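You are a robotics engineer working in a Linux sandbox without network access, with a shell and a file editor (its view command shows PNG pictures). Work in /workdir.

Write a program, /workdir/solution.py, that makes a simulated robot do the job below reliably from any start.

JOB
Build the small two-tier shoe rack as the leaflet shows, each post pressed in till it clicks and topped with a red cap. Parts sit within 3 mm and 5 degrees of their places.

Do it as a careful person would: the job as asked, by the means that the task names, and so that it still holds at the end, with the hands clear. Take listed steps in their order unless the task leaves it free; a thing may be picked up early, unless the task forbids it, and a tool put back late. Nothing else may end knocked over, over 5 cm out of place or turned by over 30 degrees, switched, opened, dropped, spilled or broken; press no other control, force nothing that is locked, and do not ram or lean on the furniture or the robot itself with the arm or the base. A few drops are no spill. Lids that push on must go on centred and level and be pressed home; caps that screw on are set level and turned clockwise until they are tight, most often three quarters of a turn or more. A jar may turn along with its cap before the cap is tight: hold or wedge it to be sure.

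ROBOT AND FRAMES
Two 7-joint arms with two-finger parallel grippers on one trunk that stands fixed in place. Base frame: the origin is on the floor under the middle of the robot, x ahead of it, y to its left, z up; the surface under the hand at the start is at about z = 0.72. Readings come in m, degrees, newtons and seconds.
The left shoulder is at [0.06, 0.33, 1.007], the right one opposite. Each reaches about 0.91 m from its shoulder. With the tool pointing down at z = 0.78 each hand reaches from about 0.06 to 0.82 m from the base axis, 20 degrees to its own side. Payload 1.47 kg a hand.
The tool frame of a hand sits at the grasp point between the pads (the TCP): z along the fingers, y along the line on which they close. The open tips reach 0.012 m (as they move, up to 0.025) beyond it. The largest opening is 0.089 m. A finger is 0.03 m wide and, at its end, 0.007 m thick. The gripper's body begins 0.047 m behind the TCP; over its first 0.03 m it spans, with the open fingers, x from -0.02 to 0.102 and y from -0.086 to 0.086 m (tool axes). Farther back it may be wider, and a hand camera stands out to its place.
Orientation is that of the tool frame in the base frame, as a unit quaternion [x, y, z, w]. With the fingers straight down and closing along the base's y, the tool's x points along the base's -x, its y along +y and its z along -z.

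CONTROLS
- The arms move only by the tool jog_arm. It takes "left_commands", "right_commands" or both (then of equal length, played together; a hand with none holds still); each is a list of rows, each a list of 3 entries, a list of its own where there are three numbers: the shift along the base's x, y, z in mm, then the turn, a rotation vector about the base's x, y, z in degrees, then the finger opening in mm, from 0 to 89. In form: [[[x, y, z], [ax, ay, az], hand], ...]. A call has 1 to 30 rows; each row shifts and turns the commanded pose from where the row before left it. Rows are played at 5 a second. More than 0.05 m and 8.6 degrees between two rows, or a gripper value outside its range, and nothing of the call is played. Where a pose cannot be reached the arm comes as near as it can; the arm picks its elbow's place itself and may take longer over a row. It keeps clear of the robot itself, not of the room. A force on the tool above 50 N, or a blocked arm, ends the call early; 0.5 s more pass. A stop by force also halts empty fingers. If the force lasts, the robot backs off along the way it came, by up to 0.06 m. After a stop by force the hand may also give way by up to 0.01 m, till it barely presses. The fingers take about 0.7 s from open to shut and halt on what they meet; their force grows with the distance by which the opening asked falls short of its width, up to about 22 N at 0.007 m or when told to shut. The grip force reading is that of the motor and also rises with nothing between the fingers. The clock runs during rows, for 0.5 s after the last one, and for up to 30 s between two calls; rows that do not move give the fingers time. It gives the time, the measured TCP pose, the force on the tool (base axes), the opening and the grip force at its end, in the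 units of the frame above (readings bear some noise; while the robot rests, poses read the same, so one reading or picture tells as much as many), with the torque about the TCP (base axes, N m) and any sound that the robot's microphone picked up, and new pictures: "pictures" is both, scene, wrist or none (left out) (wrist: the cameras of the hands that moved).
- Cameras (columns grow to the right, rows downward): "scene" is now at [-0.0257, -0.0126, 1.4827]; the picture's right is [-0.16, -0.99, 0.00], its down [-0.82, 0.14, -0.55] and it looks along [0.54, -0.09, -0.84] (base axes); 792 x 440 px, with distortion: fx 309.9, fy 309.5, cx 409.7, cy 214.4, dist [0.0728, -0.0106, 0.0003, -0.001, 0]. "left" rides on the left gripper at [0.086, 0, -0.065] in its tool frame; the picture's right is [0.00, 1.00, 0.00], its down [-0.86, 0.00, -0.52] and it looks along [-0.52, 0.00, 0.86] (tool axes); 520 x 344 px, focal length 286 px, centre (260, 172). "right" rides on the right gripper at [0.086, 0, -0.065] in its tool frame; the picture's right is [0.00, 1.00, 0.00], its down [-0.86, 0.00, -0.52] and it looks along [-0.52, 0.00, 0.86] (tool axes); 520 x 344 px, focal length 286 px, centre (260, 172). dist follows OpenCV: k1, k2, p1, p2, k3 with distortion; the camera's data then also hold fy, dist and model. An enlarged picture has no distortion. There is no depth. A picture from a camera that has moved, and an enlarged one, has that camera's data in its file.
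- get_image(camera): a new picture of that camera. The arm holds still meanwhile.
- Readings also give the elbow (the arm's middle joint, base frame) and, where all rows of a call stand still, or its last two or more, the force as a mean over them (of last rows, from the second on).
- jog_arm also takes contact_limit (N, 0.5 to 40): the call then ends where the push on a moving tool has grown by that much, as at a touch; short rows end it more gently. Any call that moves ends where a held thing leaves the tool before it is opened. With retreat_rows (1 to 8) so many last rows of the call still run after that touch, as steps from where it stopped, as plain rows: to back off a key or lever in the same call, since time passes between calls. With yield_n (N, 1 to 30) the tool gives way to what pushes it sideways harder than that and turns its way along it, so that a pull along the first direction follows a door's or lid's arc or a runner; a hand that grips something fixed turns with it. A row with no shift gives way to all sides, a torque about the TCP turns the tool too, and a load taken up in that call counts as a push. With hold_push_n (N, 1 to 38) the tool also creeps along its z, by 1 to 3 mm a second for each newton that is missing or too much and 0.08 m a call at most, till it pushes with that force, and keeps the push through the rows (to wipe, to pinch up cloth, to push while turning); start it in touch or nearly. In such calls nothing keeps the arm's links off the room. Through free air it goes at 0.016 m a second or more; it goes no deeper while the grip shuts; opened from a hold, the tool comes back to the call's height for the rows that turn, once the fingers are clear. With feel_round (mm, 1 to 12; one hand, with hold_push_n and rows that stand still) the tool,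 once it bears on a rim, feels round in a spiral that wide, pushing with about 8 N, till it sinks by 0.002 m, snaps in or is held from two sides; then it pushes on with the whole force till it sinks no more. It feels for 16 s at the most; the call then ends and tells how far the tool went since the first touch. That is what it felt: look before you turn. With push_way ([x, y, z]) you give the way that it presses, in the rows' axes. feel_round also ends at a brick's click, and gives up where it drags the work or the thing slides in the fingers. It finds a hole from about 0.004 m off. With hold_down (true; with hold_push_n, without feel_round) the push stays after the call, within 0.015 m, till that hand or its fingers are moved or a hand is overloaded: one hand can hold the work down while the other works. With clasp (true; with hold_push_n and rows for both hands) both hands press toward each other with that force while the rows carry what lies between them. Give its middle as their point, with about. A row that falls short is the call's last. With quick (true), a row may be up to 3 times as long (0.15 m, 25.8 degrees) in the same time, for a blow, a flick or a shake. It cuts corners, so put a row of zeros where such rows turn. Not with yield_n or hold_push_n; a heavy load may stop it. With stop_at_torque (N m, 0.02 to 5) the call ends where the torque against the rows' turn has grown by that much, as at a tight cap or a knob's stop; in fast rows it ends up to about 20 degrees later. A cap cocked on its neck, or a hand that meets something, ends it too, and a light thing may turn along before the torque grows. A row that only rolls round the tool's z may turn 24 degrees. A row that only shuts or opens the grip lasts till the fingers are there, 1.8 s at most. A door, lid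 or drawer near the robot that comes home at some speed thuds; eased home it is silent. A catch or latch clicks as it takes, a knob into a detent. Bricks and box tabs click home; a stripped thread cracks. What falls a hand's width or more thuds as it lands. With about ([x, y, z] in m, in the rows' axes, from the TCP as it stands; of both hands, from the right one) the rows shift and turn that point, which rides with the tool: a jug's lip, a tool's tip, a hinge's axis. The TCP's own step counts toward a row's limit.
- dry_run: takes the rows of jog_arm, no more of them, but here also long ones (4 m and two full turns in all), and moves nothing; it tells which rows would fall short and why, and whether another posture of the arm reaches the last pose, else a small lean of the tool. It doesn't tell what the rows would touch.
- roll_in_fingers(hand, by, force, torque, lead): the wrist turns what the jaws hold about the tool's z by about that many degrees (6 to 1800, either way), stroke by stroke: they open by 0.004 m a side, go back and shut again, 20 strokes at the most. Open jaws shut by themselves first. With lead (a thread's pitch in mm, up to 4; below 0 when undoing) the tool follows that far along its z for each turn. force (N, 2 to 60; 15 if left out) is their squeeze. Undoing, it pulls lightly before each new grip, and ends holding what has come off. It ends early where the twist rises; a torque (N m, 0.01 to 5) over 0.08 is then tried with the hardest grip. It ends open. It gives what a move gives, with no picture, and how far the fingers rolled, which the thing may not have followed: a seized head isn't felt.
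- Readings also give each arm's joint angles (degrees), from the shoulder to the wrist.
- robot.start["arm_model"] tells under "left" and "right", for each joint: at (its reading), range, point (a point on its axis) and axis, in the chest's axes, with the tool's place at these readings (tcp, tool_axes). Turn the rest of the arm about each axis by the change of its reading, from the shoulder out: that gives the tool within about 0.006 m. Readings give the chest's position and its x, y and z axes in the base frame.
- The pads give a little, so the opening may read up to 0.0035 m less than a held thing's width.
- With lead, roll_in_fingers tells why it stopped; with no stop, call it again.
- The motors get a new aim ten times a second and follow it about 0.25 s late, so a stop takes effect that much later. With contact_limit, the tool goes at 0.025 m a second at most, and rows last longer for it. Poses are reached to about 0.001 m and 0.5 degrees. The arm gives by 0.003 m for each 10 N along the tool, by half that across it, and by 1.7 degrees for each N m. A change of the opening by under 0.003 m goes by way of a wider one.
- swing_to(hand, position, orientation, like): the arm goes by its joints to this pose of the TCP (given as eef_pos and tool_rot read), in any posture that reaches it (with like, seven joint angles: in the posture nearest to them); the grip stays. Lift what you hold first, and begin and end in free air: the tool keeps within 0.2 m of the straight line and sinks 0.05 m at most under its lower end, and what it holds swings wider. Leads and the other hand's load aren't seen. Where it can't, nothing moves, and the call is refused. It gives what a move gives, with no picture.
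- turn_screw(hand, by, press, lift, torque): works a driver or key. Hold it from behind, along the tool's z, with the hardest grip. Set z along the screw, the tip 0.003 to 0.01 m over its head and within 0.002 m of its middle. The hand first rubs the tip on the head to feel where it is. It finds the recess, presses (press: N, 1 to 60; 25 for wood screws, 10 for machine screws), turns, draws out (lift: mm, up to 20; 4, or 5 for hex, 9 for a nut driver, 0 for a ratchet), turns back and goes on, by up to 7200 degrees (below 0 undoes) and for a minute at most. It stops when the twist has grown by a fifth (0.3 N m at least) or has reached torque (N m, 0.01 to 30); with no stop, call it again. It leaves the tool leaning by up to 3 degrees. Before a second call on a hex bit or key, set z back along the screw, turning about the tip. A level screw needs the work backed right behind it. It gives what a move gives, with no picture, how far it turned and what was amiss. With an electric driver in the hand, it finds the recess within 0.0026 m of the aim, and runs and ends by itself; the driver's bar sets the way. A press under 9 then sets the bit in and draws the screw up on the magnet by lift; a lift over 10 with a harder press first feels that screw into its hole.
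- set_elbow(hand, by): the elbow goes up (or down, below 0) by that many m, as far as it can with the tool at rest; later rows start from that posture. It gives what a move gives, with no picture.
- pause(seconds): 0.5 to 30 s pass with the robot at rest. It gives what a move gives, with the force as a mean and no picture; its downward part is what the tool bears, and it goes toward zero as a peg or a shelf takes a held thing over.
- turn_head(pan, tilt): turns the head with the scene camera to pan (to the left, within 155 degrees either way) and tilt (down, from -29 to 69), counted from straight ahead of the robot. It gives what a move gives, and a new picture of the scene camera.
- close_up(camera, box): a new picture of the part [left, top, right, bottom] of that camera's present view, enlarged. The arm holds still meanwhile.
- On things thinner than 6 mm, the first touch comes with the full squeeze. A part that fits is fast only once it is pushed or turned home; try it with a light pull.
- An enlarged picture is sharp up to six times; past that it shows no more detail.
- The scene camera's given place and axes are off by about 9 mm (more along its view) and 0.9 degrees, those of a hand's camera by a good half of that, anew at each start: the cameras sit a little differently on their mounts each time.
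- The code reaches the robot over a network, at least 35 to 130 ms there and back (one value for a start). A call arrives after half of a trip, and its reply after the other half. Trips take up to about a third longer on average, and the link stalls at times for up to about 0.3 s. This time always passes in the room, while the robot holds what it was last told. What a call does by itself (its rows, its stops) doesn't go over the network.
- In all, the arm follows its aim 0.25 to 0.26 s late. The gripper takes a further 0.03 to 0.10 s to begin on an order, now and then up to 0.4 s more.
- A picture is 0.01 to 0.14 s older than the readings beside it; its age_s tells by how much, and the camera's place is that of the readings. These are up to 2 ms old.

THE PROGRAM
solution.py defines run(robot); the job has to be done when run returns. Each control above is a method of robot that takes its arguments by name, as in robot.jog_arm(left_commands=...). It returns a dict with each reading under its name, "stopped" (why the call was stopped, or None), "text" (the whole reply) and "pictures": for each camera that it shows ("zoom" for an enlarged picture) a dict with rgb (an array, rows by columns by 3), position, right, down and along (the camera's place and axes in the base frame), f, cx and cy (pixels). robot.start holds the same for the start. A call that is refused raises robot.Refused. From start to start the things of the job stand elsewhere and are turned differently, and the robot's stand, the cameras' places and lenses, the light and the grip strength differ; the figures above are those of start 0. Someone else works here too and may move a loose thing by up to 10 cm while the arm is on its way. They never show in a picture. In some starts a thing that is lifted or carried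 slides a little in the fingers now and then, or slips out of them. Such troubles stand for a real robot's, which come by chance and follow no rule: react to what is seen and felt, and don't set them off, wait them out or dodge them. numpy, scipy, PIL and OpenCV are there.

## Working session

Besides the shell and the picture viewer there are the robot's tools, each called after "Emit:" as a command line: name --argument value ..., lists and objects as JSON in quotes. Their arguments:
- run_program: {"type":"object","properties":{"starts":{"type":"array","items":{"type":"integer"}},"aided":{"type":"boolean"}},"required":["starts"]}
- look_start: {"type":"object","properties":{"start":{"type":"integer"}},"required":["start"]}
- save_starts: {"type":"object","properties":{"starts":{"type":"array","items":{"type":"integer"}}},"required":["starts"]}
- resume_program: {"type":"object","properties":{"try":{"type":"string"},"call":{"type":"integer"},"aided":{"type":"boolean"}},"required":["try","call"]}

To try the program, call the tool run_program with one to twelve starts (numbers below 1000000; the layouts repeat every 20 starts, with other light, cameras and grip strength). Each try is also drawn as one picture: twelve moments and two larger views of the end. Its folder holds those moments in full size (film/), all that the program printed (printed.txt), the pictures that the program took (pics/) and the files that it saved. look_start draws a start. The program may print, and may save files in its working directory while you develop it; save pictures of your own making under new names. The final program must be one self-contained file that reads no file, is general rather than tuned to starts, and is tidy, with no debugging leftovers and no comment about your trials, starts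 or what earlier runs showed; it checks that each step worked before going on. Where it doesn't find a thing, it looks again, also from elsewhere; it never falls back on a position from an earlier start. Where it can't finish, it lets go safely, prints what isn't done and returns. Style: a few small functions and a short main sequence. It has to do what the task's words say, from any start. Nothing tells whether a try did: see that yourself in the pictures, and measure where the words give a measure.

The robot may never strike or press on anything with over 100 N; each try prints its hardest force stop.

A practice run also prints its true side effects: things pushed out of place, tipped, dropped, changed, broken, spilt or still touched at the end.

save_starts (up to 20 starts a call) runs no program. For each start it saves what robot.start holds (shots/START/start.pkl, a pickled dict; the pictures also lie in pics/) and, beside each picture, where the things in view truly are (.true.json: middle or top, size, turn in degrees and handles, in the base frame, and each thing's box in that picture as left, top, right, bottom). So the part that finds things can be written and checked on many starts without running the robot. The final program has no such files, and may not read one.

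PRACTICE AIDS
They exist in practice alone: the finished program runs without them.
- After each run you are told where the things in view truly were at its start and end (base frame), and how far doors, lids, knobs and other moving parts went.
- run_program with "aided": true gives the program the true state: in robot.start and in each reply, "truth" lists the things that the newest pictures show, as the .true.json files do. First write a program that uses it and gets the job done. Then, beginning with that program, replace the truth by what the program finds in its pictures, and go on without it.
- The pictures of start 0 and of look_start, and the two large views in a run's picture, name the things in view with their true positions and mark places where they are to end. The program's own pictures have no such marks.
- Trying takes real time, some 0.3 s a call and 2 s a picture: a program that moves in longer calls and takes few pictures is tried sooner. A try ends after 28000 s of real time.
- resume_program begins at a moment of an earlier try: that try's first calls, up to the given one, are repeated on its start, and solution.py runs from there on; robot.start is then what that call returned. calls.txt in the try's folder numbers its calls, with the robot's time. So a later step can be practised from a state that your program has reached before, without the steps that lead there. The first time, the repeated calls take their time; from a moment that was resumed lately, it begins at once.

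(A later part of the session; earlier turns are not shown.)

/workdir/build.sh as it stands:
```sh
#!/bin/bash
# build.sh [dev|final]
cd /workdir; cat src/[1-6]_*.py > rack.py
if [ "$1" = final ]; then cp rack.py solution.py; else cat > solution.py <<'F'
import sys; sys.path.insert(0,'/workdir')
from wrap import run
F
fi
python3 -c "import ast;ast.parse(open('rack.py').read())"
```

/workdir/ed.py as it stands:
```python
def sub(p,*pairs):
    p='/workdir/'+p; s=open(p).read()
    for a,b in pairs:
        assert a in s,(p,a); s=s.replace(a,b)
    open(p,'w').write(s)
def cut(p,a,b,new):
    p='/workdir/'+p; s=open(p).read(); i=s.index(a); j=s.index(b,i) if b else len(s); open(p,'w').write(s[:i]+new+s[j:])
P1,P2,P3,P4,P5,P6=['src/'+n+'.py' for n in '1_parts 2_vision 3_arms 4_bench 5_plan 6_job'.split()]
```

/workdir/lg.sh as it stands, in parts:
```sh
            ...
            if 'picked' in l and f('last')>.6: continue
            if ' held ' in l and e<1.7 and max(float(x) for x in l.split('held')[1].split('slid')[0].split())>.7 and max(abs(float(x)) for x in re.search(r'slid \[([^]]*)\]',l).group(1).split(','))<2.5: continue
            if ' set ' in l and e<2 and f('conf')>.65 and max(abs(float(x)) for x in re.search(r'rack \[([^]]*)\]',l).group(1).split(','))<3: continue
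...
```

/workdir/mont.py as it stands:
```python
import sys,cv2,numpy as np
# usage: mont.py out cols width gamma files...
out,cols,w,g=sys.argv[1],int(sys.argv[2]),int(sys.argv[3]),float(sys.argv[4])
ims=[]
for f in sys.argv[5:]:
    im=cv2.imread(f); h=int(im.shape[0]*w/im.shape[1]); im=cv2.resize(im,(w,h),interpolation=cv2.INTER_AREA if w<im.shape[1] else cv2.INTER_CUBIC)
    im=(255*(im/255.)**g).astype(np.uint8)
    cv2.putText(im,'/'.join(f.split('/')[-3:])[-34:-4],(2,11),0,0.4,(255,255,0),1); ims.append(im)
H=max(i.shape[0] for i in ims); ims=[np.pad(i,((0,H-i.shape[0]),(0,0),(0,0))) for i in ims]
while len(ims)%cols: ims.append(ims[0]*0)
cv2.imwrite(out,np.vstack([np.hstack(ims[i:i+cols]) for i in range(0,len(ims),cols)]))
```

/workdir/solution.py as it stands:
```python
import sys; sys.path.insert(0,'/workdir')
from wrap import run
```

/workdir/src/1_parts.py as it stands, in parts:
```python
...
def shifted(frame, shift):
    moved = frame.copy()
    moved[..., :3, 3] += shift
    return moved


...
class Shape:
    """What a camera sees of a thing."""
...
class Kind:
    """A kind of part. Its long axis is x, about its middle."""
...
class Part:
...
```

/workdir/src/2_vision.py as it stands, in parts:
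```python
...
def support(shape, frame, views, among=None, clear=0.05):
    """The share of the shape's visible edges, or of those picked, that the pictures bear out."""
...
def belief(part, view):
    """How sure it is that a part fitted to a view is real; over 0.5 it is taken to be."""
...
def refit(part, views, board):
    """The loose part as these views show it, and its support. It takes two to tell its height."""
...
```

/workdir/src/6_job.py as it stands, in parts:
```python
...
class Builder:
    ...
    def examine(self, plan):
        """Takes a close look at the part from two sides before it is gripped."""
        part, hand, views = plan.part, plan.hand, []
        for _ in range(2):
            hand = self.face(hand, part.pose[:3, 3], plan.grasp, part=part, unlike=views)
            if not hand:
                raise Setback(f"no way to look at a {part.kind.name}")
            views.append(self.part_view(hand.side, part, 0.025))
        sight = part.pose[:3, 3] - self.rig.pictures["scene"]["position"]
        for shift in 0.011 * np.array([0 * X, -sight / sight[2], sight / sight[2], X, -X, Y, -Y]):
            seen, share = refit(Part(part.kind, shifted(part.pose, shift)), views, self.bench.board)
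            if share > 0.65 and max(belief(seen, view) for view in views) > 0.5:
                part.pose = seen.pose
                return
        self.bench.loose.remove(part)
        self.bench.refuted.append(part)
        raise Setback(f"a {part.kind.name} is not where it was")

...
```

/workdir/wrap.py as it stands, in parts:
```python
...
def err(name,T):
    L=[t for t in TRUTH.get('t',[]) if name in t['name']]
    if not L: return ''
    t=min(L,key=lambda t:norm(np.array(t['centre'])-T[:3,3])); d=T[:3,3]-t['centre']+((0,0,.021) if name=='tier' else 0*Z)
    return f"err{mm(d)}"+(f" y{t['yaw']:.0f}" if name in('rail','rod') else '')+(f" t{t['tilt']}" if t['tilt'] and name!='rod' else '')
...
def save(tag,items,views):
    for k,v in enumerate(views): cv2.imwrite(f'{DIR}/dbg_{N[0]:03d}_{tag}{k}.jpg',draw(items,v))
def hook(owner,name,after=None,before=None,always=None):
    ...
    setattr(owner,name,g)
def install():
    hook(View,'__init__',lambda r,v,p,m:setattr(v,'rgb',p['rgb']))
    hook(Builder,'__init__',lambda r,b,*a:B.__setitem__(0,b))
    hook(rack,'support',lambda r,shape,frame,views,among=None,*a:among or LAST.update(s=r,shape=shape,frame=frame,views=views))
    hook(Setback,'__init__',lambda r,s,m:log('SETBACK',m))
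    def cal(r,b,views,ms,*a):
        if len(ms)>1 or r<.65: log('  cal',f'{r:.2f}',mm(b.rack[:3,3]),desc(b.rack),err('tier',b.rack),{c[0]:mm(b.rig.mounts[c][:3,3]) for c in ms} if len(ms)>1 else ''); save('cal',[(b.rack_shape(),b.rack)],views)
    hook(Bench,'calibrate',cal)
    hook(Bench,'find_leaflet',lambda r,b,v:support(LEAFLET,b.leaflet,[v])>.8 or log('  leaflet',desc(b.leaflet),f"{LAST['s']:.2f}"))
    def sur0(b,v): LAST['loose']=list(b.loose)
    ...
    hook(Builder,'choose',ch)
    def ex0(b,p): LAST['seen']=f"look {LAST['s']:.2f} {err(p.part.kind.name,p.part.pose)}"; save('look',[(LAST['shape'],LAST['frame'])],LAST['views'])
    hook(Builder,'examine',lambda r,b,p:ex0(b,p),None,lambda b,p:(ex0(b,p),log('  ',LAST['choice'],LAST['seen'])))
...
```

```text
       [ 4.05000000e-02,  4.80000000e-03, -8.31384388e-03],
       [ 4.05000000e-02,  6.78822510e-03, -6.78822510e-03],
       [ 4.05000000e-02,  8.31384388e-03, -4.80000000e-03],
       [ 4.05000000e-02,  9.27288793e-03, -2.48466283e-03]]), array([[ 3.90000000e-02,  9.60000000e-03,  0.00000000e+00],
       [ 3.90000000e-02,  9.27288793e-03,  2.48466283e-03],
       [ 3.90000000e-02,  8.31384388e-03,  4.80000000e-03],
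       [ 3.90000000e-02,  6.78822510e-03,  6.78822510e-03],
       [ 3.90000000e-02,  4.80000000e-03,  8.31384388e-03],
       [ 3.90000000e-02,  2.48466283e-03,  9.27288793e-03],
       [ 3.90000000e-02,  5.87830464e-19,  9.60000000e-03],
       [ 3.90000000e-02, -2.48466283e-03,  9.27288793e-03],
       [ 3.90000000e-02, -4.80000000e-03,  8.31384388e-03],
       [ 3.90000000e-02, -6.78822510e-03,  6.78822510e-03],
       [ 3.90000000e-02, -8.31384388e-03,  4.80000000e-03],
       [ 3.90000000e-02, -9.27288793e-03,  2.48466283e-03],
       [ 3.90000000e-02, -9.60000000e-03,  1.17566093e-18],
       [ 3.90000000e-02, -9.27288793e-03, -2.48466283e-03],
       [ 3.90000000e-02, -8.31384388e-03, -4.80000000e-03],
       [ 3.90000000e-02, -6.78822510e-03, -6.78822510e-03],
       [ 3.90000000e-02, -4.80000000e-03, -8.31384388e-03],
       [ 3.90000000e-02, -2.48466283e-03, -9.27288793e-03],
       [ 3.90000000e-02, -1.76349139e-18, -9.60000000e-03],
       [ 3.90000000e-02,  2.48466283e-03, -9.27288793e-03],
       [ 3.90000000e-02,  4.80000000e-03, -8.31384388e-03],
       [ 3.90000000e-02,  6.78822510e-03, -6.78822510e-03],
       [ 3.90000000e-02,  8.31384388e-03, -4.80000000e-03],
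       [ 3.90000000e-02,  9.27288793e-03, -2.48466283e-03],
       [ 4.20000000e-02,  1.14000000e-02,  0.00000000e+00],
       [ 4.20000000e-02,  1.10115544e-02,  2.95053711e-03],
       [ 4.20000000e-02,  9.87268960e-03,  5.70000000e-03],
       [ 4.20000000e-02,  8.06101731e-03,  8.06101731e-03],
       [ 4.20000000e-02,  5.70000000e-03,  9.87268960e-03],
       [ 4.20000000e-02,  2.95053711e-03,  1.10115544e-02],
       [ 4.20000000e-02,  6.98048676e-19,  1.14000000e-02],
       [ 4.20000000e-02, -2.95053711e-03,  1.10115544e-02],
       [ 4.20000000e-02, -5.70000000e-03,  9.87268960e-03],
       [ 4.20000000e-02, -8.06101731e-03,  8.06101731e-03],
       [ 4.20000000e-02, -9.87268960e-03,  5.70000000e-03],
       [ 4.20000000e-02, -1.10115544e-02,  2.95053711e-03],
       [ 4.20000000e-02, -1.14000000e-02,  1.39609735e-18],
       [ 4.20000000e-02, -1.10115544e-02, -2.95053711e-03],
       [ 4.20000000e-02, -9.87268960e-03, -5.70000000e-03],
       [ 4.20000000e-02, -8.06101731e-03, -8.06101731e-03],
       [ 4.20000000e-02, -5.70000000e-03, -9.87268960e-03],
       [ 4.20000000e-02, -2.95053711e-03, -1.10115544e-02],
       [ 4.20000000e-02, -2.09414603e-18, -1.14000000e-02],
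       [ 4.20000000e-02,  2.95053711e-03, -1.10115544e-02],
       [ 4.20000000e-02,  5.70000000e-03, -9.87268960e-03],
       [ 4.20000000e-02,  8.06101731e-03, -8.06101731e-03],
       [ 4.20000000e-02,  9.87268960e-03, -5.70000000e-03],
       [ 4.20000000e-02,  1.10115544e-02, -2.95053711e-03],
       [ 4.55000000e-02,  1.14000000e-02,  0.00000000e+00],
       [ 4.55000000e-02,  1.10115544e-02,  2.95053711e-03],
       [ 4.55000000e-02,  9.87268960e-03,  5.70000000e-03],
       [ 4.55000000e-02,  8.06101731e-03,  8.06101731e-03],
< truncated lines 246-1306 >
...      [ 4.20000000e-02, -1.10115544e-02,  2.95053711e-03],
       [ 4.20000000e-02, -1.14000000e-02,  1.39609735e-18],
       [ 4.20000000e-02, -1.10115544e-02, -2.95053711e-03],
       [ 4.20000000e-02, -9.87268960e-03, -5.70000000e-03],
       [ 4.20000000e-02, -8.06101731e-03, -8.06101731e-03],
       [ 4.20000000e-02, -5.70000000e-03, -9.87268960e-03],
       [ 4.20000000e-02, -2.95053711e-03, -1.10115544e-02],
       [ 4.20000000e-02, -2.09414603e-18, -1.14000000e-02],
       [ 4.20000000e-02,  2.95053711e-03, -1.10115544e-02],
       [ 4.20000000e-02,  5.70000000e-03, -9.87268960e-03],
       [ 4.20000000e-02,  8.06101731e-03, -8.06101731e-03],
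       [ 4.20000000e-02,  9.87268960e-03, -5.70000000e-03],
       [ 4.20000000e-02,  1.10115544e-02, -2.95053711e-03],
       [ 4.55000000e-02,  1.14000000e-02,  0.00000000e+00],
       [ 4.55000000e-02,  1.10115544e-02,  2.95053711e-03],
       [ 4.55000000e-02,  9.87268960e-03,  5.70000000e-03],
       [ 4.55000000e-02,  8.06101731e-03,  8.06101731e-03],
       [ 4.55000000e-02,  5.70000000e-03,  9.87268960e-03],
       [ 4.55000000e-02,  2.95053711e-03,  1.10115544e-02],
       [ 4.55000000e-02,  6.98048676e-19,  1.14000000e-02],
       [ 4.55000000e-02, -2.95053711e-03,  1.10115544e-02],
       [ 4.55000000e-02, -5.70000000e-03,  9.87268960e-03],
       [ 4.55000000e-02, -8.06101731e-03,  8.06101731e-03],
       [ 4.55000000e-02, -9.87268960e-03,  5.70000000e-03],
       [ 4.55000000e-02, -1.10115544e-02,  2.95053711e-03],
       [ 4.55000000e-02, -1.14000000e-02,  1.39609735e-18],
       [ 4.55000000e-02, -1.10115544e-02, -2.95053711e-03],
       [ 4.55000000e-02, -9.87268960e-03, -5.70000000e-03],
       [ 4.55000000e-02, -8.06101731e-03, -8.06101731e-03],
       [ 4.55000000e-02, -5.70000000e-03, -9.87268960e-03],
       [ 4.55000000e-02, -2.95053711e-03, -1.10115544e-02],
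       [ 4.55000000e-02, -2.09414603e-18, -1.14000000e-02],
       [ 4.55000000e-02,  2.95053711e-03, -1.10115544e-02],
       [ 4.55000000e-02,  5.70000000e-03, -9.87268960e-03],
       [ 4.55000000e-02,  8.06101731e-03, -8.06101731e-03],
       [ 4.55000000e-02,  9.87268960e-03, -5.70000000e-03],
       [ 4.55000000e-02,  1.10115544e-02, -2.95053711e-03]]), array([[ 4.55000000e-02,  7.40000000e-03,  0.00000000e+00],
       [ 4.55000000e-02,  7.14785111e-03,  1.91526093e-03],
       [ 4.55000000e-02,  6.40858799e-03,  3.70000000e-03],
       [ 4.55000000e-02,  5.23259018e-03,  5.23259018e-03],
       [ 4.55000000e-02,  3.70000000e-03,  6.40858799e-03],
       [ 4.55000000e-02,  1.91526093e-03,  7.14785111e-03],
       [ 4.55000000e-02,  4.53119316e-19,  7.40000000e-03],
       [ 4.55000000e-02, -1.91526093e-03,  7.14785111e-03],
       [ 4.55000000e-02, -3.70000000e-03,  6.40858799e-03],
       [ 4.55000000e-02, -5.23259018e-03,  5.23259018e-03],
       [ 4.55000000e-02, -6.40858799e-03,  3.70000000e-03],
       [ 4.55000000e-02, -7.14785111e-03,  1.91526093e-03],
       [ 4.55000000e-02, -7.40000000e-03,  9.06238631e-19],
       [ 4.55000000e-02, -7.14785111e-03, -1.91526093e-03],
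       [ 4.55000000e-02, -6.40858799e-03, -3.70000000e-03],
       [ 4.55000000e-02, -5.23259018e-03, -5.23259018e-03],
       [ 4.55000000e-02, -3.70000000e-03, -6.40858799e-03],
       [ 4.55000000e-02, -1.91526093e-03, -7.14785111e-03],
       [ 4.55000000e-02, -1.35935795e-18, -7.40000000e-03],
       [ 4.55000000e-02,  1.91526093e-03, -7.14785111e-03],
       [ 4.55000000e-02,  3.70000000e-03, -6.40858799e-03],
       [ 4.55000000e-02,  5.23259018e-03, -5.23259018e-03],
       [ 4.55000000e-02,  6.40858799e-03, -3.70000000e-03],
       [ 4.55000000e-02,  7.14785111e-03, -1.91526093e-03],
       [ 7.95000000e-02,  7.40000000e-03,  0.00000000e+00],
       [ 7.95000000e-02,  7.14785111e-03,  1.91526093e-03],
       [ 7.95000000e-02,  6.40858799e-03,  3.70000000e-03],
       [ 7.95000000e-02,  5.23259018e-03,  5.23259018e-03],
       [ 7.95000000e-02,  3.70000000e-03,  6.40858799e-03],
       [ 7.95000000e-02,  1.91526093e-03,  7.14785111e-03],
       [ 7.95000000e-02,  4.53119316e-19,  7.40000000e-03],
       [ 7.95000000e-02, -1.91526093e-03,  7.14785111e-03],
       [ 7.95000000e-02, -3.70000000e-03,  6.40858799e-03],
       [ 7.95000000e-02, -5.23259018e-03,  5.23259018e-03],
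       [ 7.95000000e-02, -6.40858799e-03,  3.70000000e-03],
       [ 7.95000000e-02, -7.14785111e-03,  1.91526093e-03],
       [ 7.95000000e-02, -7.40000000e-03,  9.06238631e-19],
       [ 7.95000000e-02, -7.14785111e-03, -1.91526093e-03],
       [ 7.95000000e-02, -6.40858799e-03, -3.70000000e-03],
       [ 7.95000000e-02, -5.23259018e-03, -5.23259018e-03],
       [ 7.95000000e-02, -3.70000000e-03, -6.40858799e-03],
       [ 7.95000000e-02, -1.91526093e-03, -7.14785111e-03],
       [ 7.95000000e-02, -1.35935795e-18, -7.40000000e-03],
       [ 7.95000000e-02,  1.91526093e-03, -7.14785111e-03],
       [ 7.95000000e-02,  3.70000000e-03, -6.40858799e-03],
       [ 7.95000000e-02,  5.23259018e-03, -5.23259018e-03],
       [ 7.95000000e-02,  6.40858799e-03, -3.70000000e-03],
       [ 7.95000000e-02,  7.14785111e-03, -1.91526093e-03],
       [ 8.15000000e-02,  5.40000000e-03,  0.00000000e+00],
       [ 8.15000000e-02,  5.21599946e-03,  1.39762284e-03],
       [ 8.15000000e-02,  4.67653718e-03,  2.70000000e-03],
       [ 8.15000000e-02,  3.81837662e-03,  3.81837662e-03],
       [ 8.15000000e-02,  2.70000000e-03,  4.67653718e-03],
       [ 8.15000000e-02,  1.39762284e-03,  5.21599946e-03],
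       [ 8.15000000e-02,  3.30654636e-19,  5.40000000e-03],
       [ 8.15000000e-02, -1.39762284e-03,  5.21599946e-03],
       [ 8.15000000e-02, -2.70000000e-03,  4.67653718e-03],
       [ 8.15000000e-02, -3.81837662e-03,  3.81837662e-03],
       [ 8.15000000e-02, -4.67653718e-03,  2.70000000e-03],
       [ 8.15000000e-02, -5.21599946e-03,  1.39762284e-03],
       [ 8.15000000e-02, -5.40000000e-03,  6.61309272e-19],
       [ 8.15000000e-02, -5.21599946e-03, -1.39762284e-03],
       [ 8.15000000e-02, -4.67653718e-03, -2.70000000e-03],
       [ 8.15000000e-02, -3.81837662e-03, -3.81837662e-03],
       [ 8.15000000e-02, -2.70000000e-03, -4.67653718e-03],
       [ 8.15000000e-02, -1.39762284e-03, -5.21599946e-03],
       [ 8.15000000e-02, -9.91963907e-19, -5.40000000e-03],
       [ 8.15000000e-02,  1.39762284e-03, -5.21599946e-03],
       [ 8.15000000e-02,  2.70000000e-03, -4.67653718e-03],
       [ 8.15000000e-02,  3.81837662e-03, -3.81837662e-03],
       [ 8.15000000e-02,  4.67653718e-03, -2.70000000e-03],
       [ 8.15000000e-02,  5.21599946e-03, -1.39762284e-03]])], blanks=[], marks=[], colour='dark'), half=0.0815, radius=0.0114, width=0.0148, opening=0.036, pinch=0.0625, depth=0.015, slack=0.009, engage=0.017, push=9, heights=(0.0825, 0.0114, 0.0004), seats=[array([[ 2.22044605e-16,  0.00000000e+00, -1.00000000e+00,
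         1.05000000e-01],
       [ 0.00000000e+00,  1.00000000e+00,  0.00000000e+00,
         1.40000000e-01],
       [ 1.00000000e+00,  0.00000000e+00,  2.22044605e-16,
         1.06500000e-01],
       [ 0.00000000e+00,  0.00000000e+00,  0.00000000e+00,
         1.00000000e+00]]), array([[ 2.22044605e-16,  0.00000000e+00, -1.00000000e+00,
        -1.05000000e-01],
       [ 0.00000000e+00,  1.00000000e+00,  0.00000000e+00,
         1.40000000e-01],
       [ 1.00000000e+00,  0.00000000e+00,  2.22044605e-16,
         1.06500000e-01],
       [ 0.00000000e+00,  0.00000000e+00,  0.00000000e+00,
         1.00000000e+00]]), array([[ 2.22044605e-16,  0.00000000e+00, -1.00000000e+00,
         1.05000000e-01],
       [ 0.00000000e+00,  1.00000000e+00,  0.00000000e+00,
        -1.40000000e-01],
       [ 1.00000000e+00,  0.00000000e+00,  2.22044605e-16,
         1.06500000e-01],
       [ 0.00000000e+00,  0.00000000e+00,  0.00000000e+00,
         1.00000000e+00]]), array([[ 2.22044605e-16,  0.00000000e+00, -1.00000000e+00,
        -1.05000000e-01],
       [ 0.00000000e+00,  1.00000000e+00,  0.00000000e+00,
        -1.40000000e-01],
       [ 1.00000000e+00,  0.00000000e+00,  2.22044605e-16,
         1.06500000e-01],
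       [ 0.00000000e+00,  0.00000000e+00,  0.00000000e+00,
         1.00000000e+00]])], round=True), 3), (Kind(name='rail', shape=Shape(pieces=[array([[-0.118 , -0.0131, -0.0105],
       [-0.118 , -0.0131, -0.003 ],
       [-0.118 ,  0.0131, -0.0105],
       [-0.118 ,  0.0131, -0.003 ],
       [ 0.118 , -0.0131, -0.0105],
       [ 0.118 , -0.0131, -0.003 ],
       [ 0.118 ,  0.0131, -0.0105],
       [ 0.118 ,  0.0131, -0.003 ]]), array([[-0.118 , -0.0131, -0.0105],
       [-0.118 , -0.0131,  0.0105],
       [-0.118 , -0.003 , -0.0105],
       [-0.118 , -0.003 ,  0.0105],
       [ 0.118 , -0.0131, -0.0105],
       [ 0.118 , -0.0131,  0.0105],
       [ 0.118 , -0.003 , -0.0105],
       [ 0.118 , -0.003 ,  0.0105]]), array([[-0.118 , -0.0131, -0.0105],
       [-0.118 , -0.0131,  0.0105],
       [-0.118 ,  0.0131, -0.0105],
       [-0.118 ,  0.0131,  0.0105],
       [-0.0746, -0.0131, -0.0105],
       [-0.0746, -0.0131,  0.0105],
       [-0.0746,  0.0131, -0.0105],
       [-0.0746,  0.0131,  0.0105]]), array([[-0.0574, -0.0131, -0.0105],
       [-0.0574, -0.0131,  0.0105],
       [-0.0574,  0.0131, -0.0105],
       [-0.0574,  0.0131,  0.0105],
       [-0.0306, -0.0131, -0.0105],
       [-0.0306, -0.0131,  0.0105],
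       [-0.0306,  0.0131, -0.0105],
       [-0.0306,  0.0131,  0.0105]]), array([[-0.0134, -0.0131, -0.0105],
       [-0.0134, -0.0131,  0.0105],
       [-0.0134,  0.0131, -0.0105],
       [-0.0134,  0.0131,  0.0105],
       [ 0.0134, -0.0131, -0.0105],
       [ 0.0134, -0.0131,  0.0105],
       [ 0.0134,  0.0131, -0.0105],
       [ 0.0134,  0.0131,  0.0105]]), array([[ 0.0306, -0.0131, -0.0105],
       [ 0.0306, -0.0131,  0.0105],
       [ 0.0306,  0.0131, -0.0105],
       [ 0.0306,  0.0131,  0.0105],
       [ 0.0574, -0.0131, -0.0105],
       [ 0.0574, -0.0131,  0.0105],
       [ 0.0574,  0.0131, -0.0105],
       [ 0.0574,  0.0131,  0.0105]]), array([[ 0.0746, -0.0131, -0.0105],
       [ 0.0746, -0.0131,  0.0105],
       [ 0.0746,  0.0131, -0.0105],
       [ 0.0746,  0.0131,  0.0105],
       [ 0.118 , -0.0131, -0.0105],
       [ 0.118 , -0.0131,  0.0105],
       [ 0.118 ,  0.0131, -0.0105],
       [ 0.118 ,  0.0131,  0.0105]])], blanks=[], marks=[((0.0594, np.float64(0.004), 0.0085), array([-0., -1., -0.]), (1, 0, 0.1)), ((0.0594, np.float64(0.0055), 0.0085), array([-0., -1., -0.]), (1, 0, 0.1)), ((0.0594, np.float64(0.007), 0.0085), array([-0., -1., -0.]), (1, 0, 0.1)), ((0.0594, np.float64(0.0085), 0.0085), array([-0., -1., -0.]), (1, 0, 0.1)), ((0.0594, np.float64(0.01), 0.0085), array([-0., -1., -0.]), (1, 0, 0.1)), ((0.0594, np.float64(0.0115), 0.0085), array([-0., -1., -0.]), (1, 0, 0.1)), ((0.0726, np.float64(0.004), 0.0085), array([0., 1., 0.]), (-1, 0, 0.1)), ((0.0726, np.float64(0.0055), 0.0085), array([0., 1., 0.]), (-1, 0, 0.1)), ((0.0726, np.float64(0.007), 0.0085), array([0., 1., 0.]), (-1, 0, 0.1)), ((0.0726, np.float64(0.0085), 0.0085), array([0., 1., 0.]), (-1, 0, 0.1)), ((0.0726, np.float64(0.01), 0.0085), array([0., 1., 0.]), (-1, 0, 0.1)), ((0.0726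, np.float64(0.0115), 0.0085), array([0., 1., 0.]), (-1, 0, 0.1)), ((0.015399999999999999, np.float64(0.004), 0.0085), array([-0., -1., -0.]), (1, 0, 0.1)), ((0.015399999999999999, np.float64(0.0055), 0.0085), array([-0., -1., -0.]), (1, 0, 0.1)), ((0.015399999999999999, np.float64(0.007), 0.0085), array([-0., -1., -0.]), (1, 0, 0.1)), ((0.015399999999999999, np.float64(0.0085), 0.0085), array([-0., -1., -0.]), (1, 0, 0.1)), ((0.015399999999999999, np.float64(0.01), 0.0085), array([-0., -1., -0.]), (1, 0, 0.1)), ((0.015399999999999999, np.float64(0.0115), 0.0085), array([-0., -1., -0.]), (1, 0, 0.1)), ((0.0286, np.float64(0.004), 0.0085), array([0., 1., 0.]), (-1, 0, 0.1)), ((0.0286, np.float64(0.0055), 0.0085), array([0., 1., 0.]), (-1, 0, 0.1)), ((0.0286, np.float64(0.007), 0.0085), array([0., 1., 0.]), (-1, 0, 0.1)), ((0.0286, np.float64(0.0085), 0.0085), array([0., 1., 0.]), (-1, 0, 0.1)), ((0.0286, np.float64(0.01), 0.0085), array([0., 1., 0.]), (-1, 0, 0.1)), ((0.0286, np.float64(0.0115), 0.0085), array([0., 1., 0.]), (-1, 0, 0.1)), ((-0.0286, np.float64(0.004), 0.0085), array([-0., -1., -0.]), (1, 0, 0.1)), ((-0.0286, np.float64(0.0055), 0.0085), array([-0., -1., -0.]), (1, 0, 0.1)), ((-0.0286, np.float64(0.007), 0.0085), array([-0., -1., -0.]), (1, 0, 0.1)), ((-0.0286, np.float64(0.0085), 0.0085), array([-0., -1., -0.]), (1, 0, 0.1)), ((-0.0286, np.float64(0.01), 0.0085), array([-0., -1., -0.]), (1, 0, 0.1)), ((-0.0286, np.float64(0.0115), 0.0085), array([-0., -1., -0.]), (1, 0, 0.1)), ((-0.015399999999999999, np.float64(0.004), 0.0085), array([0., 1., 0.]), (-1, 0, 0.1)), ((-0.015399999999999999, np.float64(0.0055), 0.0085), array([0., 1., 0.]), (-1, 0, 0.1)), ((-0.015399999999999999, np.float64(0.007), 0.0085), array([0., 1., 0.]), (-1, 0, 0.1)), ((-0.015399999999999999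, np.float64(0.0085), 0.0085), array([0., 1., 0.]), (-1, 0, 0.1)), ((-0.015399999999999999, np.float64(0.01), 0.0085), array([0., 1., 0.]), (-1, 0, 0.1)), ((-0.015399999999999999, np.float64(0.0115), 0.0085), array([0., 1., 0.]), (-1, 0, 0.1)), ((-0.0726, np.float64(0.004), 0.0085), array([-0., -1., -0.]), (1, 0, 0.1)), ((-0.0726, np.float64(0.0055), 0.0085), array([-0., -1., -0.]), (1, 0, 0.1)), ((-0.0726, np.float64(0.007), 0.0085), array([-0., -1., -0.]), (1, 0, 0.1)), ((-0.0726, np.float64(0.0085), 0.0085), array([-0., -1., -0.]), (1, 0, 0.1)), ((-0.0726, np.float64(0.01), 0.0085), array([-0., -1., -0.]), (1, 0, 0.1)), ((-0.0726, np.float64(0.0115), 0.0085), array([-0., -1., -0.]), (1, 0, 0.1)), ((-0.0594, np.float64(0.004), 0.0085), array([0., 1., 0.]), (-1, 0, 0.1)), ((-0.0594, np.float64(0.0055), 0.0085), array([0., 1., 0.]), (-1, 0, 0.1)), ((-0.0594, np.float64(0.007), 0.0085), array([0., 1., 0.]), (-1, 0, 0.1)), ((-0.0594, np.float64(0.0085), 0.0085), array([0., 1., 0.]), (-1, 0, 0.1)), ((-0.0594, np.float64(0.01), 0.0085), array([0., 1., 0.]), (-1, 0, 0.1)), ((-0.0594, np.float64(0.0115), 0.0085), array([0., 1., 0.]), (-1, 0, 0.1))], colour='dark'), half=0.118, radius=0.013, width=0.026, opening=0.032, pinch=0, depth=0.009, slack=0.012, engage=0.036, push=7, heights=(0.0108, -0.0002), seats=[array([[-1.0000000e+00, -1.2246468e-16,  0.0000000e+00,  0.0000000e+00],
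       [ 1.2246468e-16, -1.0000000e+00,  0.0000000e+00,  1.4000000e-01],
       [ 0.0000000e+00,  0.0000000e+00,  1.0000000e+00,  1.6300000e-01],
       [ 0.0000000e+00,  0.0000000e+00,  0.0000000e+00,  1.0000000e+00]]), array([[ 1.   ,  0.   ,  0.   ,  0.   ],
       [ 0.   ,  1.   ,  0.   , -0.14 ],
       [ 0.   ,  0.   ,  1.   ,  0.163],
       [ 0.   ,  0.   ,  0.   ,  1.   ]])], round=False), 0)]
190    0   set  conf 0.81 err[-1.9, 9.5, -59.0] y-90 t1 rack [-4.2, 10.0]
[303.9, 106.5, 742.6] [304, 107, 743] el90 1.0 0.21546649932861328
[304.0, 106.3, 731.6] [304, 106, 732] el90 0.63076925 0.21264100074768066
== runs/010_start0Traceback (most recent call last):
  File "<stdin>", line 17, in <module>
  File "<stdin>", line 17, in <genexpr>
ValueError: could not convert string to float: 'from'
```

```bash
cd /workdir && cat > e1.py <<'E'
from ed import *
cut(P6,'        for shift in 0.011 * np.array','        self.bench.loose.remove(part)\n        self.bench.refuted','''        best = None, 0.62
        for shift in 0.011 * np.array([0 * X, -sight / sight[2], sight / sight[2], X, -X, Y, -Y]):
            seen, share = refit(Part(part.kind, shifted(part.pose, shift)), views, self.bench.board)
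            if share > best[1] and max(belief(seen, view) for view in views) > 0.5:
                best = seen, share
            if best[1] > 0.85:
                break
        if best[0]:
            part.pose = best[0].pose
            return
''')
sub('wrap.py',('def install():','def install():\n    Kind.__repr__=lambda k:k.name; Shape.__repr__=lambda k:"shape"; np.set_printoptions(legacy="1.25",suppress=True)'),
("""def ex0(b,p): LAST['seen']=f"look {LAST['s']:.2f} {err(p.part.kind.name,p.part.pose)}"; save('look',[(LAST['shape'],LAST['frame'])],LAST['views'])""",
"""hook(rack,'refit',lambda r,p,views,*a:len(views)>1 and LAST.update(lv=views))
    def ex0(b,p):
        q=p.part; v=LAST.get('lv',[]); LAST['seen']=f"look {support(q.shape,q.pose,v):.2f} {err(q.kind.name,q.pose)}"; save('look',[(q.shape,q.pose)],v)"""))
s=open('lg.sh').read().replace("if ' held ' in l and","if ' held ' in l and 'slid [' in l and"); open('lg.sh','w').write(s)
E
python3 e1.py && ./build.sh dev && ./lg.sh 010_start0 | head -5; rm -rf runs/009*/dbg* runs/010*/dbg*
```

```text
== runs/010_start0
114 164 held 0.82 0.81 slid [-1.2,-0.6,1.3] 0.4 err[-0.3,1.3,-2.1] yaw151 tilt-0
150 208 touch 923.4 3.5
151 210 ! jog_arm the right tool went since the first touch: [-0.0002,0.0006,-0.0008] | stopped in row 6 (right hand): it sank and bears again,or is h
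172 237 touch 765.7 4
```

Emit:
run_program --starts '[9,1,5,18]' --aided true

```text
start 9: the program ran to its end; ended at 766 s after 421 calls; force stops 0; side effects: tier rod2 on the floor; tier rod3 is still touched; picture: runs/011_start9/film.png
truly, at the start (base frame, m): notched rail middle [0.736, -0.228, 0.742], turned 92.0 degrees; notched rail middle [0.733, -0.28, 0.742], turned 87.0 degrees; steel rod middle [0.59, 0.236, 0.747], turned 0.0 degrees; steel rod middle [0.59, 0.286, 0.747], turned 0.0 degrees; steel rod middle [0.59, 0.336, 0.747], turned 0.0 degrees; steel rod middle [0.59, 0.386, 0.747], turned 0.0 degrees; red end cap middle [0.445, -0.153, 0.742], turned -52.0 degrees; red end cap middle [0.459, -0.066, 0.742], turned 162.0 degrees; red end cap middle [0.453, 0.099, 0.742], turned 89.0 degrees; red end cap middle [0.436, 0.197, 0.742], turned 155.0 degrees; round post middle [0.49, -0.325, 0.813], turned -90.0 degrees; round post middle [0.56, -0.325, 0.813], turned -90.0 degrees; round post middle [0.63, -0.325, 0.813], turned -90.0 degrees; round post middle [0.7, -0.325, 0.813], turned -90.0 degrees; lower tier middle [0.62, 0.02, 0.752], turned -90.0 degrees; shoe rack work board middle [0.59, 0.02, 0.734], turned -90.0 degrees
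truly, at the end (base frame, m): notched rail middle [0.65, 0.172, 0.894], turned -96.0 degrees; notched rail middle [0.621, -0.107, 0.894], turned -96.0 degrees; steel rod middle [0.59, 0.236, 0.747], turned 0.0 degrees; steel rod middle [0.296, 0.587, 0.007], turned 54.0 degrees; steel rod middle [0.25, 0.618, 1.038], turned 60.0 degrees; steel rod middle [0.59, 0.386, 0.747], turned 0.0 degrees; red end cap middle [0.445, -0.153, 0.742], turned -52.0 degrees; red end cap middle [0.459, -0.066, 0.742], turned 162.0 degrees; red end cap middle [0.453, 0.099, 0.742], turned 89.0 degrees; red end cap middle [0.436, 0.197, 0.742], turned 155.0 degrees; round post middle [0.755, 0.161, 0.838], turned -51.0 degrees; round post middle [0.546, 0.183, 0.838], turned -51.0 degrees; round post middle [0.516, -0.095, 0.838], turned -37.0 degrees; round post middle [0.725, -0.117, 0.838], turned -81.0 degrees
Trying again: the rod cannot be brought to its place as it is held.
Trying again: a rod is not in the fingers.
Trying again: the rod cannot be brought to its place as it is held.
Stopped: it found no way there; nothing moved.
Not fitted: 4 rod(s), 4 cap(s)

start 1: the program ran to its end; ended at 738 s after 516 calls; force stops 0; side effects: none; picture: runs/011_start1/film.png
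truly, at the start (base frame, m): notched rail middle [0.396, -0.093, 0.742], turned 81.0 degrees; notched rail middle [0.46, -0.155, 0.742], turned 90.0 degrees; steel rod middle [0.44, 0.336, 0.747], turned 0.0 degrees; steel rod middle [0.44, 0.386, 0.747], turned 0.0 degrees; steel rod middle [0.44, 0.436, 0.747], turned 0.0 degrees; steel rod middle [0.44, 0.486, 0.747], turned 0.0 degrees; red end cap middle [0.292, 0.244, 0.742], turned 38.0 degrees; red end cap middle [0.29, 0.303, 0.742], turned -3.0 degrees; red end cap middle [0.291, 0.101, 0.742], turned 103.0 degrees; red end cap middle [0.387, -0.278, 0.742], turned 56.0 degrees; round post middle [0.34, -0.225, 0.813], turned -90.0 degrees; round post middle [0.41, -0.225, 0.813], turned -90.0 degrees; round post middle [0.48, -0.225, 0.813], turned -90.0 degrees; round post middle [0.55, -0.225, 0.813], turned -90.0 degrees; lower tier middle [0.47, 0.12, 0.752], turned -90.0 degrees; yellow duster middle [0.585, -0.448, 0.74], its own corners [[0.63, -0.352, 0.73], [0.6, -0.438, 0.72], [0.557, -0.54, 0.729], [0.576, -0.558, 0.747]], 19% lying open
truly, at the end (base frame, m): notched rail middle [0.472, 0.259, 0.894], turned -90.0 degrees; notched rail middle [0.471, -0.02, 0.894], turned 90.0 degrees; steel rod middle [0.405, 0.12, 0.897], turned -90.0 degrees; steel rod middle [0.537, 0.119, 0.898], turned -90.0 degrees; steel rod middle [0.494, 0.12, 0.898], turned -90.0 degrees; steel rod middle [0.45, 0.119, 0.898], turned -90.0 degrees; red end cap middle [0.366, -0.021, 0.917], turned -17.0 degrees; red end cap middle [0.367, 0.26, 0.917], turned -123.0 degrees; red end cap middle [0.576, 0.26, 0.917], turned 170.0 degrees; red end cap middle [0.576, -0.02, 0.917], turned 42.0 degrees; round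 post middle [0.366, 0.26, 0.838], turned -15.0 degrees; round post middle [0.576, 0.26, 0.838], turned -90.0 degrees; round post middle [0.366, -0.02, 0.838], turned -105.0 degrees; round post middle [0.576, -0.02, 0.838], turned -61.0 degrees
Trying again: a cap has moved.
The shoe rack is built.

start 5: the program ran to its end; ended at 764 s after 547 calls; force stops 0; side effects: none; picture: runs/011_start5/film.png
truly, at the start (base frame, m): notched rail middle [0.51, -0.19, 0.742], turned -90.0 degrees; notched rail middle [0.675, -0.255, 0.741], turned 79.0 degrees; steel rod middle [0.49, 0.236, 0.747], turned 0.0 degrees; steel rod middle [0.49, 0.286, 0.747], turned 0.0 degrees; steel rod middle [0.49, 0.336, 0.747], turned 0.0 degrees; steel rod middle [0.49, 0.386, 0.747], turned 0.0 degrees; red end cap middle [0.331, 0.118, 0.742], turned -175.0 degrees; red end cap middle [0.336, 0.194, 0.742], turned -105.0 degrees; red end cap middle [0.369, 0.02, 0.742], turned 73.0 degrees; red end cap middle [0.347, -0.112, 0.742], turned -38.0 degrees; round post middle [0.39, -0.325, 0.813], turned -90.0 degrees; round post middle [0.46, -0.325, 0.813], turned -90.0 degrees; round post middle [0.53, -0.325, 0.813], turned -90.0 degrees; round post middle [0.6, -0.325, 0.813], turned -90.0 degrees; lower tier middle [0.52, 0.02, 0.752], turned -90.0 degrees; shoe rack work board middle [0.49, 0.02, 0.734], turned -90.0 degrees
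truly, at the end (base frame, m): notched rail middle [0.521, 0.16, 0.894], turned -90.0 degrees; notched rail middle [0.52, -0.12, 0.894], turned 90.0 degrees; steel rod middle [0.454, 0.02, 0.898], turned -90.0 degrees; steel rod middle [0.586, 0.02, 0.898], turned -90.0 degrees; steel rod middle [0.542, 0.019, 0.897], turned -90.0 degrees; steel rod middle [0.498, 0.021, 0.898], turned -90.0 degrees; red end cap middle [0.626, 0.16, 0.917], turned -50.0 degrees; red end cap middle [0.625, -0.12, 0.917], turned 136.0 degrees; red end cap middle [0.415, 0.161, 0.917], turned 163.0 degrees; red end cap middle [0.415, -0.119, 0.917], turned 159.0 degrees; round post middle [0.625, 0.16, 0.838], turned -45.0 degrees; round post middle [0.415, 0.16, 0.838], turned -30.0 degrees; round post middle [0.415, -0.12, 0.838], turned -96.0 degrees; round post middle [0.625, -0.12, 0.838], turned -91.0 degrees
Trying again: a rail is not in the fingers.
Trying again: a rail is not in the fingers.
The shoe rack is built.

start 18: the program ran to its end; ended at 725 s after 509 calls; force stops 0; side effects: none; picture: runs/011_start18/film.png
truly, at the start (base frame, m): notched rail middle [0.51, -0.19, 0.742], turned -90.0 degrees; notched rail middle [0.667, -0.278, 0.741], turned -85.0 degrees; steel rod middle [0.49, 0.236, 0.747], turned 0.0 degrees; steel rod middle [0.49, 0.286, 0.747], turned 0.0 degrees; steel rod middle [0.49, 0.336, 0.747], turned 0.0 degrees; steel rod middle [0.49, 0.386, 0.747], turned 0.0 degrees; red end cap middle [0.519, 0.201, 0.742], turned 99.0 degrees; red end cap middle [0.338, 0.203, 0.742], turned -83.0 degrees; red end cap middle [0.342, -0.327, 0.742], turned 62.0 degrees; red end cap middle [0.351, -0.038, 0.742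], turned -77.0 degrees; round post middle [0.39, -0.325, 0.813], turned -90.0 degrees; round post middle [0.46, -0.325, 0.813], turned -90.0 degrees; round post middle [0.53, -0.325, 0.813], turned -90.0 degrees; round post middle [0.6, -0.325, 0.813], turned -90.0 degrees; lower tier middle [0.52, 0.02, 0.752], turned -90.0 degrees; shoe rack work board middle [0.49, 0.02, 0.734], turned -90.0 degrees
truly, at the end (base frame, m): notched rail middle [0.52, 0.16, 0.894], turned -90.0 degrees; notched rail middle [0.52, -0.12, 0.894], turned 90.0 degrees; steel rod middle [0.454, 0.02, 0.897], turned -90.0 degrees; steel rod middle [0.586, 0.02, 0.898], turned -90.0 degrees; steel rod middle [0.542, 0.02, 0.898], turned -90.0 degrees; steel rod middle [0.498, 0.02, 0.898], turned -90.0 degrees; red end cap middle [0.415, -0.119, 0.917], turned 12.0 degrees; red end cap middle [0.415, 0.161, 0.917], turned 97.0 degrees; red end cap middle [0.625, -0.119, 0.917], turned 62.0 degrees; red end cap middle [0.625, 0.16, 0.917], turned 13.0 degrees; round post middle [0.625, 0.16, 0.838], turned -45.0 degrees; round post middle [0.415, 0.161, 0.838], turned -90.0 degrees; round post middle [0.415, -0.119, 0.838], turned -15.0 degrees; round post middle [0.625, -0.12, 0.838], turned -45.0 degrees
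The shoe rack is built.
```

```bash
cd /workdir; ./lg.sh 011
```

```text
== runs/011_start1
 31 58 cal 0.77 [470.0,120.5,730.5] [470,120,731] az0.2 el-0 err[0.0,0.5,-0.5] {'l': [0.8,-0.0,-7.7],'r': [-1.0,-6.1,3.7],'s': [-1.4,5.0,17.4]}
 36 72 review po0.13
167 252 set True [0.5,0.3,0.4] F[0.0,-1.3,8.0] conf 0.63 err[0.3,-0.0,-0.6] rack [0.9,-0.3]
169 256 review ra0.09
239 357 review ro0.11
363 526 review po0.67 ro0.63 ro0.68 ro0.61 ro0.68 ca0.00
376 546 SETBACK a cap has moved
378 550 review ro0.63 ro0.68 ro0.63 ro0.68 ca0.00
379 550 survey scene +cap[301,186] -cap[291,101] missing [0,0,0,0]
437 628 touch 941.8 8
438 630 pressed on 11.0 {}
510 725 set True [0.1,-0.2,1.8] F[-2.5,3.1,10.3] conf 0.60 err[0.3,1.1,-0.7] rack [0.7,-0.1]
515 734 review po0.00 ro0.67 ro0.64 ro0.64 ro0.64
516 738 END real 813 cpu 61
== runs/011_start18
 31 56 cal 0.62 [520.1,20.3,730.0] [520,20,730] az-0.1 el-0 err[0.1,0.3,-1.0] {'l': [5.2,-4.3,10.3],'r': [1.3,-4.0,2.2],'s': [-1.3,-0.2,-1.0]}
 36 68 review po0.17
 43 92 PICK post 0 left 1.86 [390,-326,813] el90 yaw120 tilt12 look 0.96 err[0.3,-1.5,-0.4]
173 255 review ra0.14
246 360 review ro0.11
332 476 touch 907.4 4
371 530 review ro0.61 ro0.68 ro0.68 ca0.00
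377 540 PICK cap 0 left 1.26 [351,-39,744] el90 yaw90 tilt-0 look 0.81 err[-0.2,-1.0,2.1]
392 559 held 0.75 0.99 slid [0.1,0.1,2.4] -0.0 err[1.7,0.2,0.6] yaw180 tilt0
501 714 pressed on 3.6 {}
509 725 review ro0.60 ro0.64 ro0.64 ro0.64
509 725 END real 790 cpu 59
== runs/011_start5
 36 68 review po0.17
175 253 review ra0.13
192 277 ! jog_arm heard: thud
192 277 SETBACK a rail is not in the fingers
193 278 ! jog_arm stopped in row 3 (right hand): the held thing left the tool; the commanded pose is now the measured one
193 278 short right [234.2,385.3,-71.6] 54.0 J[13,-7,0,123,0,64,19]
195 280 review ra0.13
196 280 survey scene +rail[510,-188]-180 missing [0,0,0,0]
241 346 ! jog_arm heard: thud | stopped in row 7 (right hand): the held thing left the tool; the commanded pose is now the measured one
241 346 SETBACK a rail is not in the fingers
243 349 review ra0.17
244 349 survey scene +rail[674,-253]-12 missing [0,0,0,0]
280 397 review ro0.17
336 473 touch 915.1 3
337 474 pressed on 6.0 {}
367 516 touch 914.8 3
368 517 pressed on 6.5 {}
408 571 review ro0.57 ro0.61 ro0.64 ro0.61 ca0.00
547 764 review ro0.57 ro0.64 ro0.64 ro0.61
547 764 END real 811 cpu 63
== runs/011_start9
 36 73 review po0.09
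170 267 review ra0.05
176 280 PICK rail 0 right 1.65 [736,-227,742] az1.8 el-0 yaw182 tilt12 via [560,-225,742] az-0.0 el-0 look 0.91 err[0.3,0.5,-0.3] y92
190 309 touch 759.8 3
269 457 review ro0.25
288 484 held 0.88 slid [-0.2,0.0,0.5] -0.1 err[0.1,0.4,-1.7] y-90 yaw90 tilt-0 roll-15
292 490 touch 914.0 3
297 495 held 0.84 slid [-0.0,-0.1,-5.7] 1.0 err[-0.7,0.9,3.9] y-91 yaw90 tilt-0 roll-15
303 502 touch 916.1 3
309 523 held 0.92 slid [-0.3,-0.1,-2.3] 0.4 err[-1.7,1.0,6.6] y-91 yaw90 tilt-1 roll-15
314 529 touch 915.9 3
320 551 held 0.91 slid [-0.2,-0.0,-0.1] 0.1 err[-1.2,0.8,5.7] y-92 yaw88 tilt-1 roll-15
326 557 touch 914.8 3
329 578 SETBACK a rod would not go in
329 578 SETBACK the rod cannot be brought to its place as it is held
331 583 review ra0.67 ro0.32
334 592 ! jog_arm heard: thud
334 592 SETBACK a rod is not in the fingers
334 592 rod 0 left 1.36 [591,337,747] az-0.1 el0 yaw180 tilt-0 look 0.38 err[0.6,1.1,-0.2] y0
336 596 review ro0.31
382 671 touch 918.0 3
387 676 held 0.88 slid [-0.6,-0.1,-2.7] 0.5 err[-0.7,-0.2,4.0] y-94 yaw86 tilt-0 roll-15
392 682 touch 916.7 3
398 704 held 0.95 slid [-0.5,-0.1,-2.5] 0.5 err[-1.0,0.8,5.7] y-94 yaw86 tilt-1 roll-15
404 711 touch 915.7 3
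410 733 held 0.88 slid [-0.2,-0.0,-1.1] 0.2 err[-1.6,0.8,7.1] y-95 yaw86 tilt-1 roll-15
416 739 touch 914.4 3
419 760 SETBACK a rod would not go in
419 760 SETBACK the rod cannot be brought to its place as it is held
421 766 REFUSED swing_to it found no way there; nothing moved
421 766 END real 898 cpu 57
```

```bash
cd /workdir && ./lg.sh 011_start9 262 300; python3 - <<'E'
import pickle,numpy as np
C=pickle.load(open('/workdir/runs/011_start9/calls.pkl','rb'))
for n in list(range(288,296)):
    nm,a,r,s=C[n]; print(n,nm,{k:v for k,v in a.items() if 'commands' not in k and k!='box'},r.get('left_eef_pos'),r.get('left_contact_force'),r.get('left_ft_torque'),r.get('left_opening'))
print(np.round(C[290][3]['rack'][:3,3],4),[ (t['name'],t['centre'],t['yaw']) for t in C[288][2]['truth'] if 'rail' in t['name'] or 'post' in t['name']])
E
cd runs/011_start9; ls dbg_2[89]* ; python3 ../../mont.py ../../m.jpg 2 700 1 dbg_288_held0.jpg dbg_297_held0.jpg v/288_zoom.jpg v/297_zoom.jpg
```

```text
== runs/011_start9
262 444 short right [0.0,-1.2,-4.4] 0.2 J[-10,30,41,84,-20,72,-147]
265 446 set True [0.9,-0.1,-0.6] F[0.0,3.0,6.1] conf 0.86 err[-0.3,-0.1,-0.3] y-90 rack [0.5,1.0]
269 457 review ro0.25
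275 465 PICK rod 0 left 1.18 [590,286,747] az0.0 el0 yaw180 tilt-0 look 0.86 err[-0.5,0.4,-0.1] y0
285 480 picked 0.0122
288 484 held 0.88 slid [-0.2,0.0,0.5] -0.1 err[0.1,0.4,-1.7] y-90 yaw90 tilt-0 roll-15
292 490 touch 914.0 3
297 495 held 0.84 slid [-0.0,-0.1,-5.7] 1.0 err[-0.7,0.9,3.9] y-91 yaw90 tilt-0 roll-15
288 close_up {'camera': 'left'} None None None None
289 jog_arm {} [0.6837, 0.0198, 0.9753] [0.1, 0.2, -0.4] [0.0, 0.03, 0.02] 0.0122
290 jog_arm {} [0.6839, 0.0195, 0.9266] [0.2, -0.6, -0.3] [-0.03, 0.04, -0.03] 0.0122
291 jog_arm {} [0.6838, 0.0196, 0.9247] [0.0, -0.8, 0.2] [0.04, -0.02, 0.0] 0.0122
292 jog_arm {'contact_limit': 3} [0.6834, 0.0187, 0.914] [-0.5, 0.7, 0.9] [-0.24, -0.01, 0.05] 0.0122
293 jog_arm {'hold_push_n': 5, 'push_way': [0, 0, -1]} [0.6832, 0.0185, 0.9136] [0.9, 0.8, 4.2] [-0.23, 0.01, 0.04] 0.0122
294 jog_arm {} [0.6831, 0.0195, 0.9738] [-0.6, -0.2, -1.3] [-0.01, -0.01, 0.0] 0.0122
295 jog_arm {} [0.683, 0.0202, 0.9753] [0.4, -0.6, -0.1] [-0.01, -0.01, -0.01] 0.0122
[0.6202 0.0211 0.7309] [('notched rail', [0.621, 0.161, 0.894], -90.0), ('notched rail', [0.62, -0.119, 0.894], -90.0), ('round post', [0.726, 0.16, 0.838], -45.0), ('round post', [0.516, 0.162, 0.838], -45.0), ('round post', [0.515, -0.118, 0.838], -31.0), ('round post', [0.725, -0.12, 0.838], -76.0)]
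dbg_288_held0.jpg
dbg_297_held0.jpg
```

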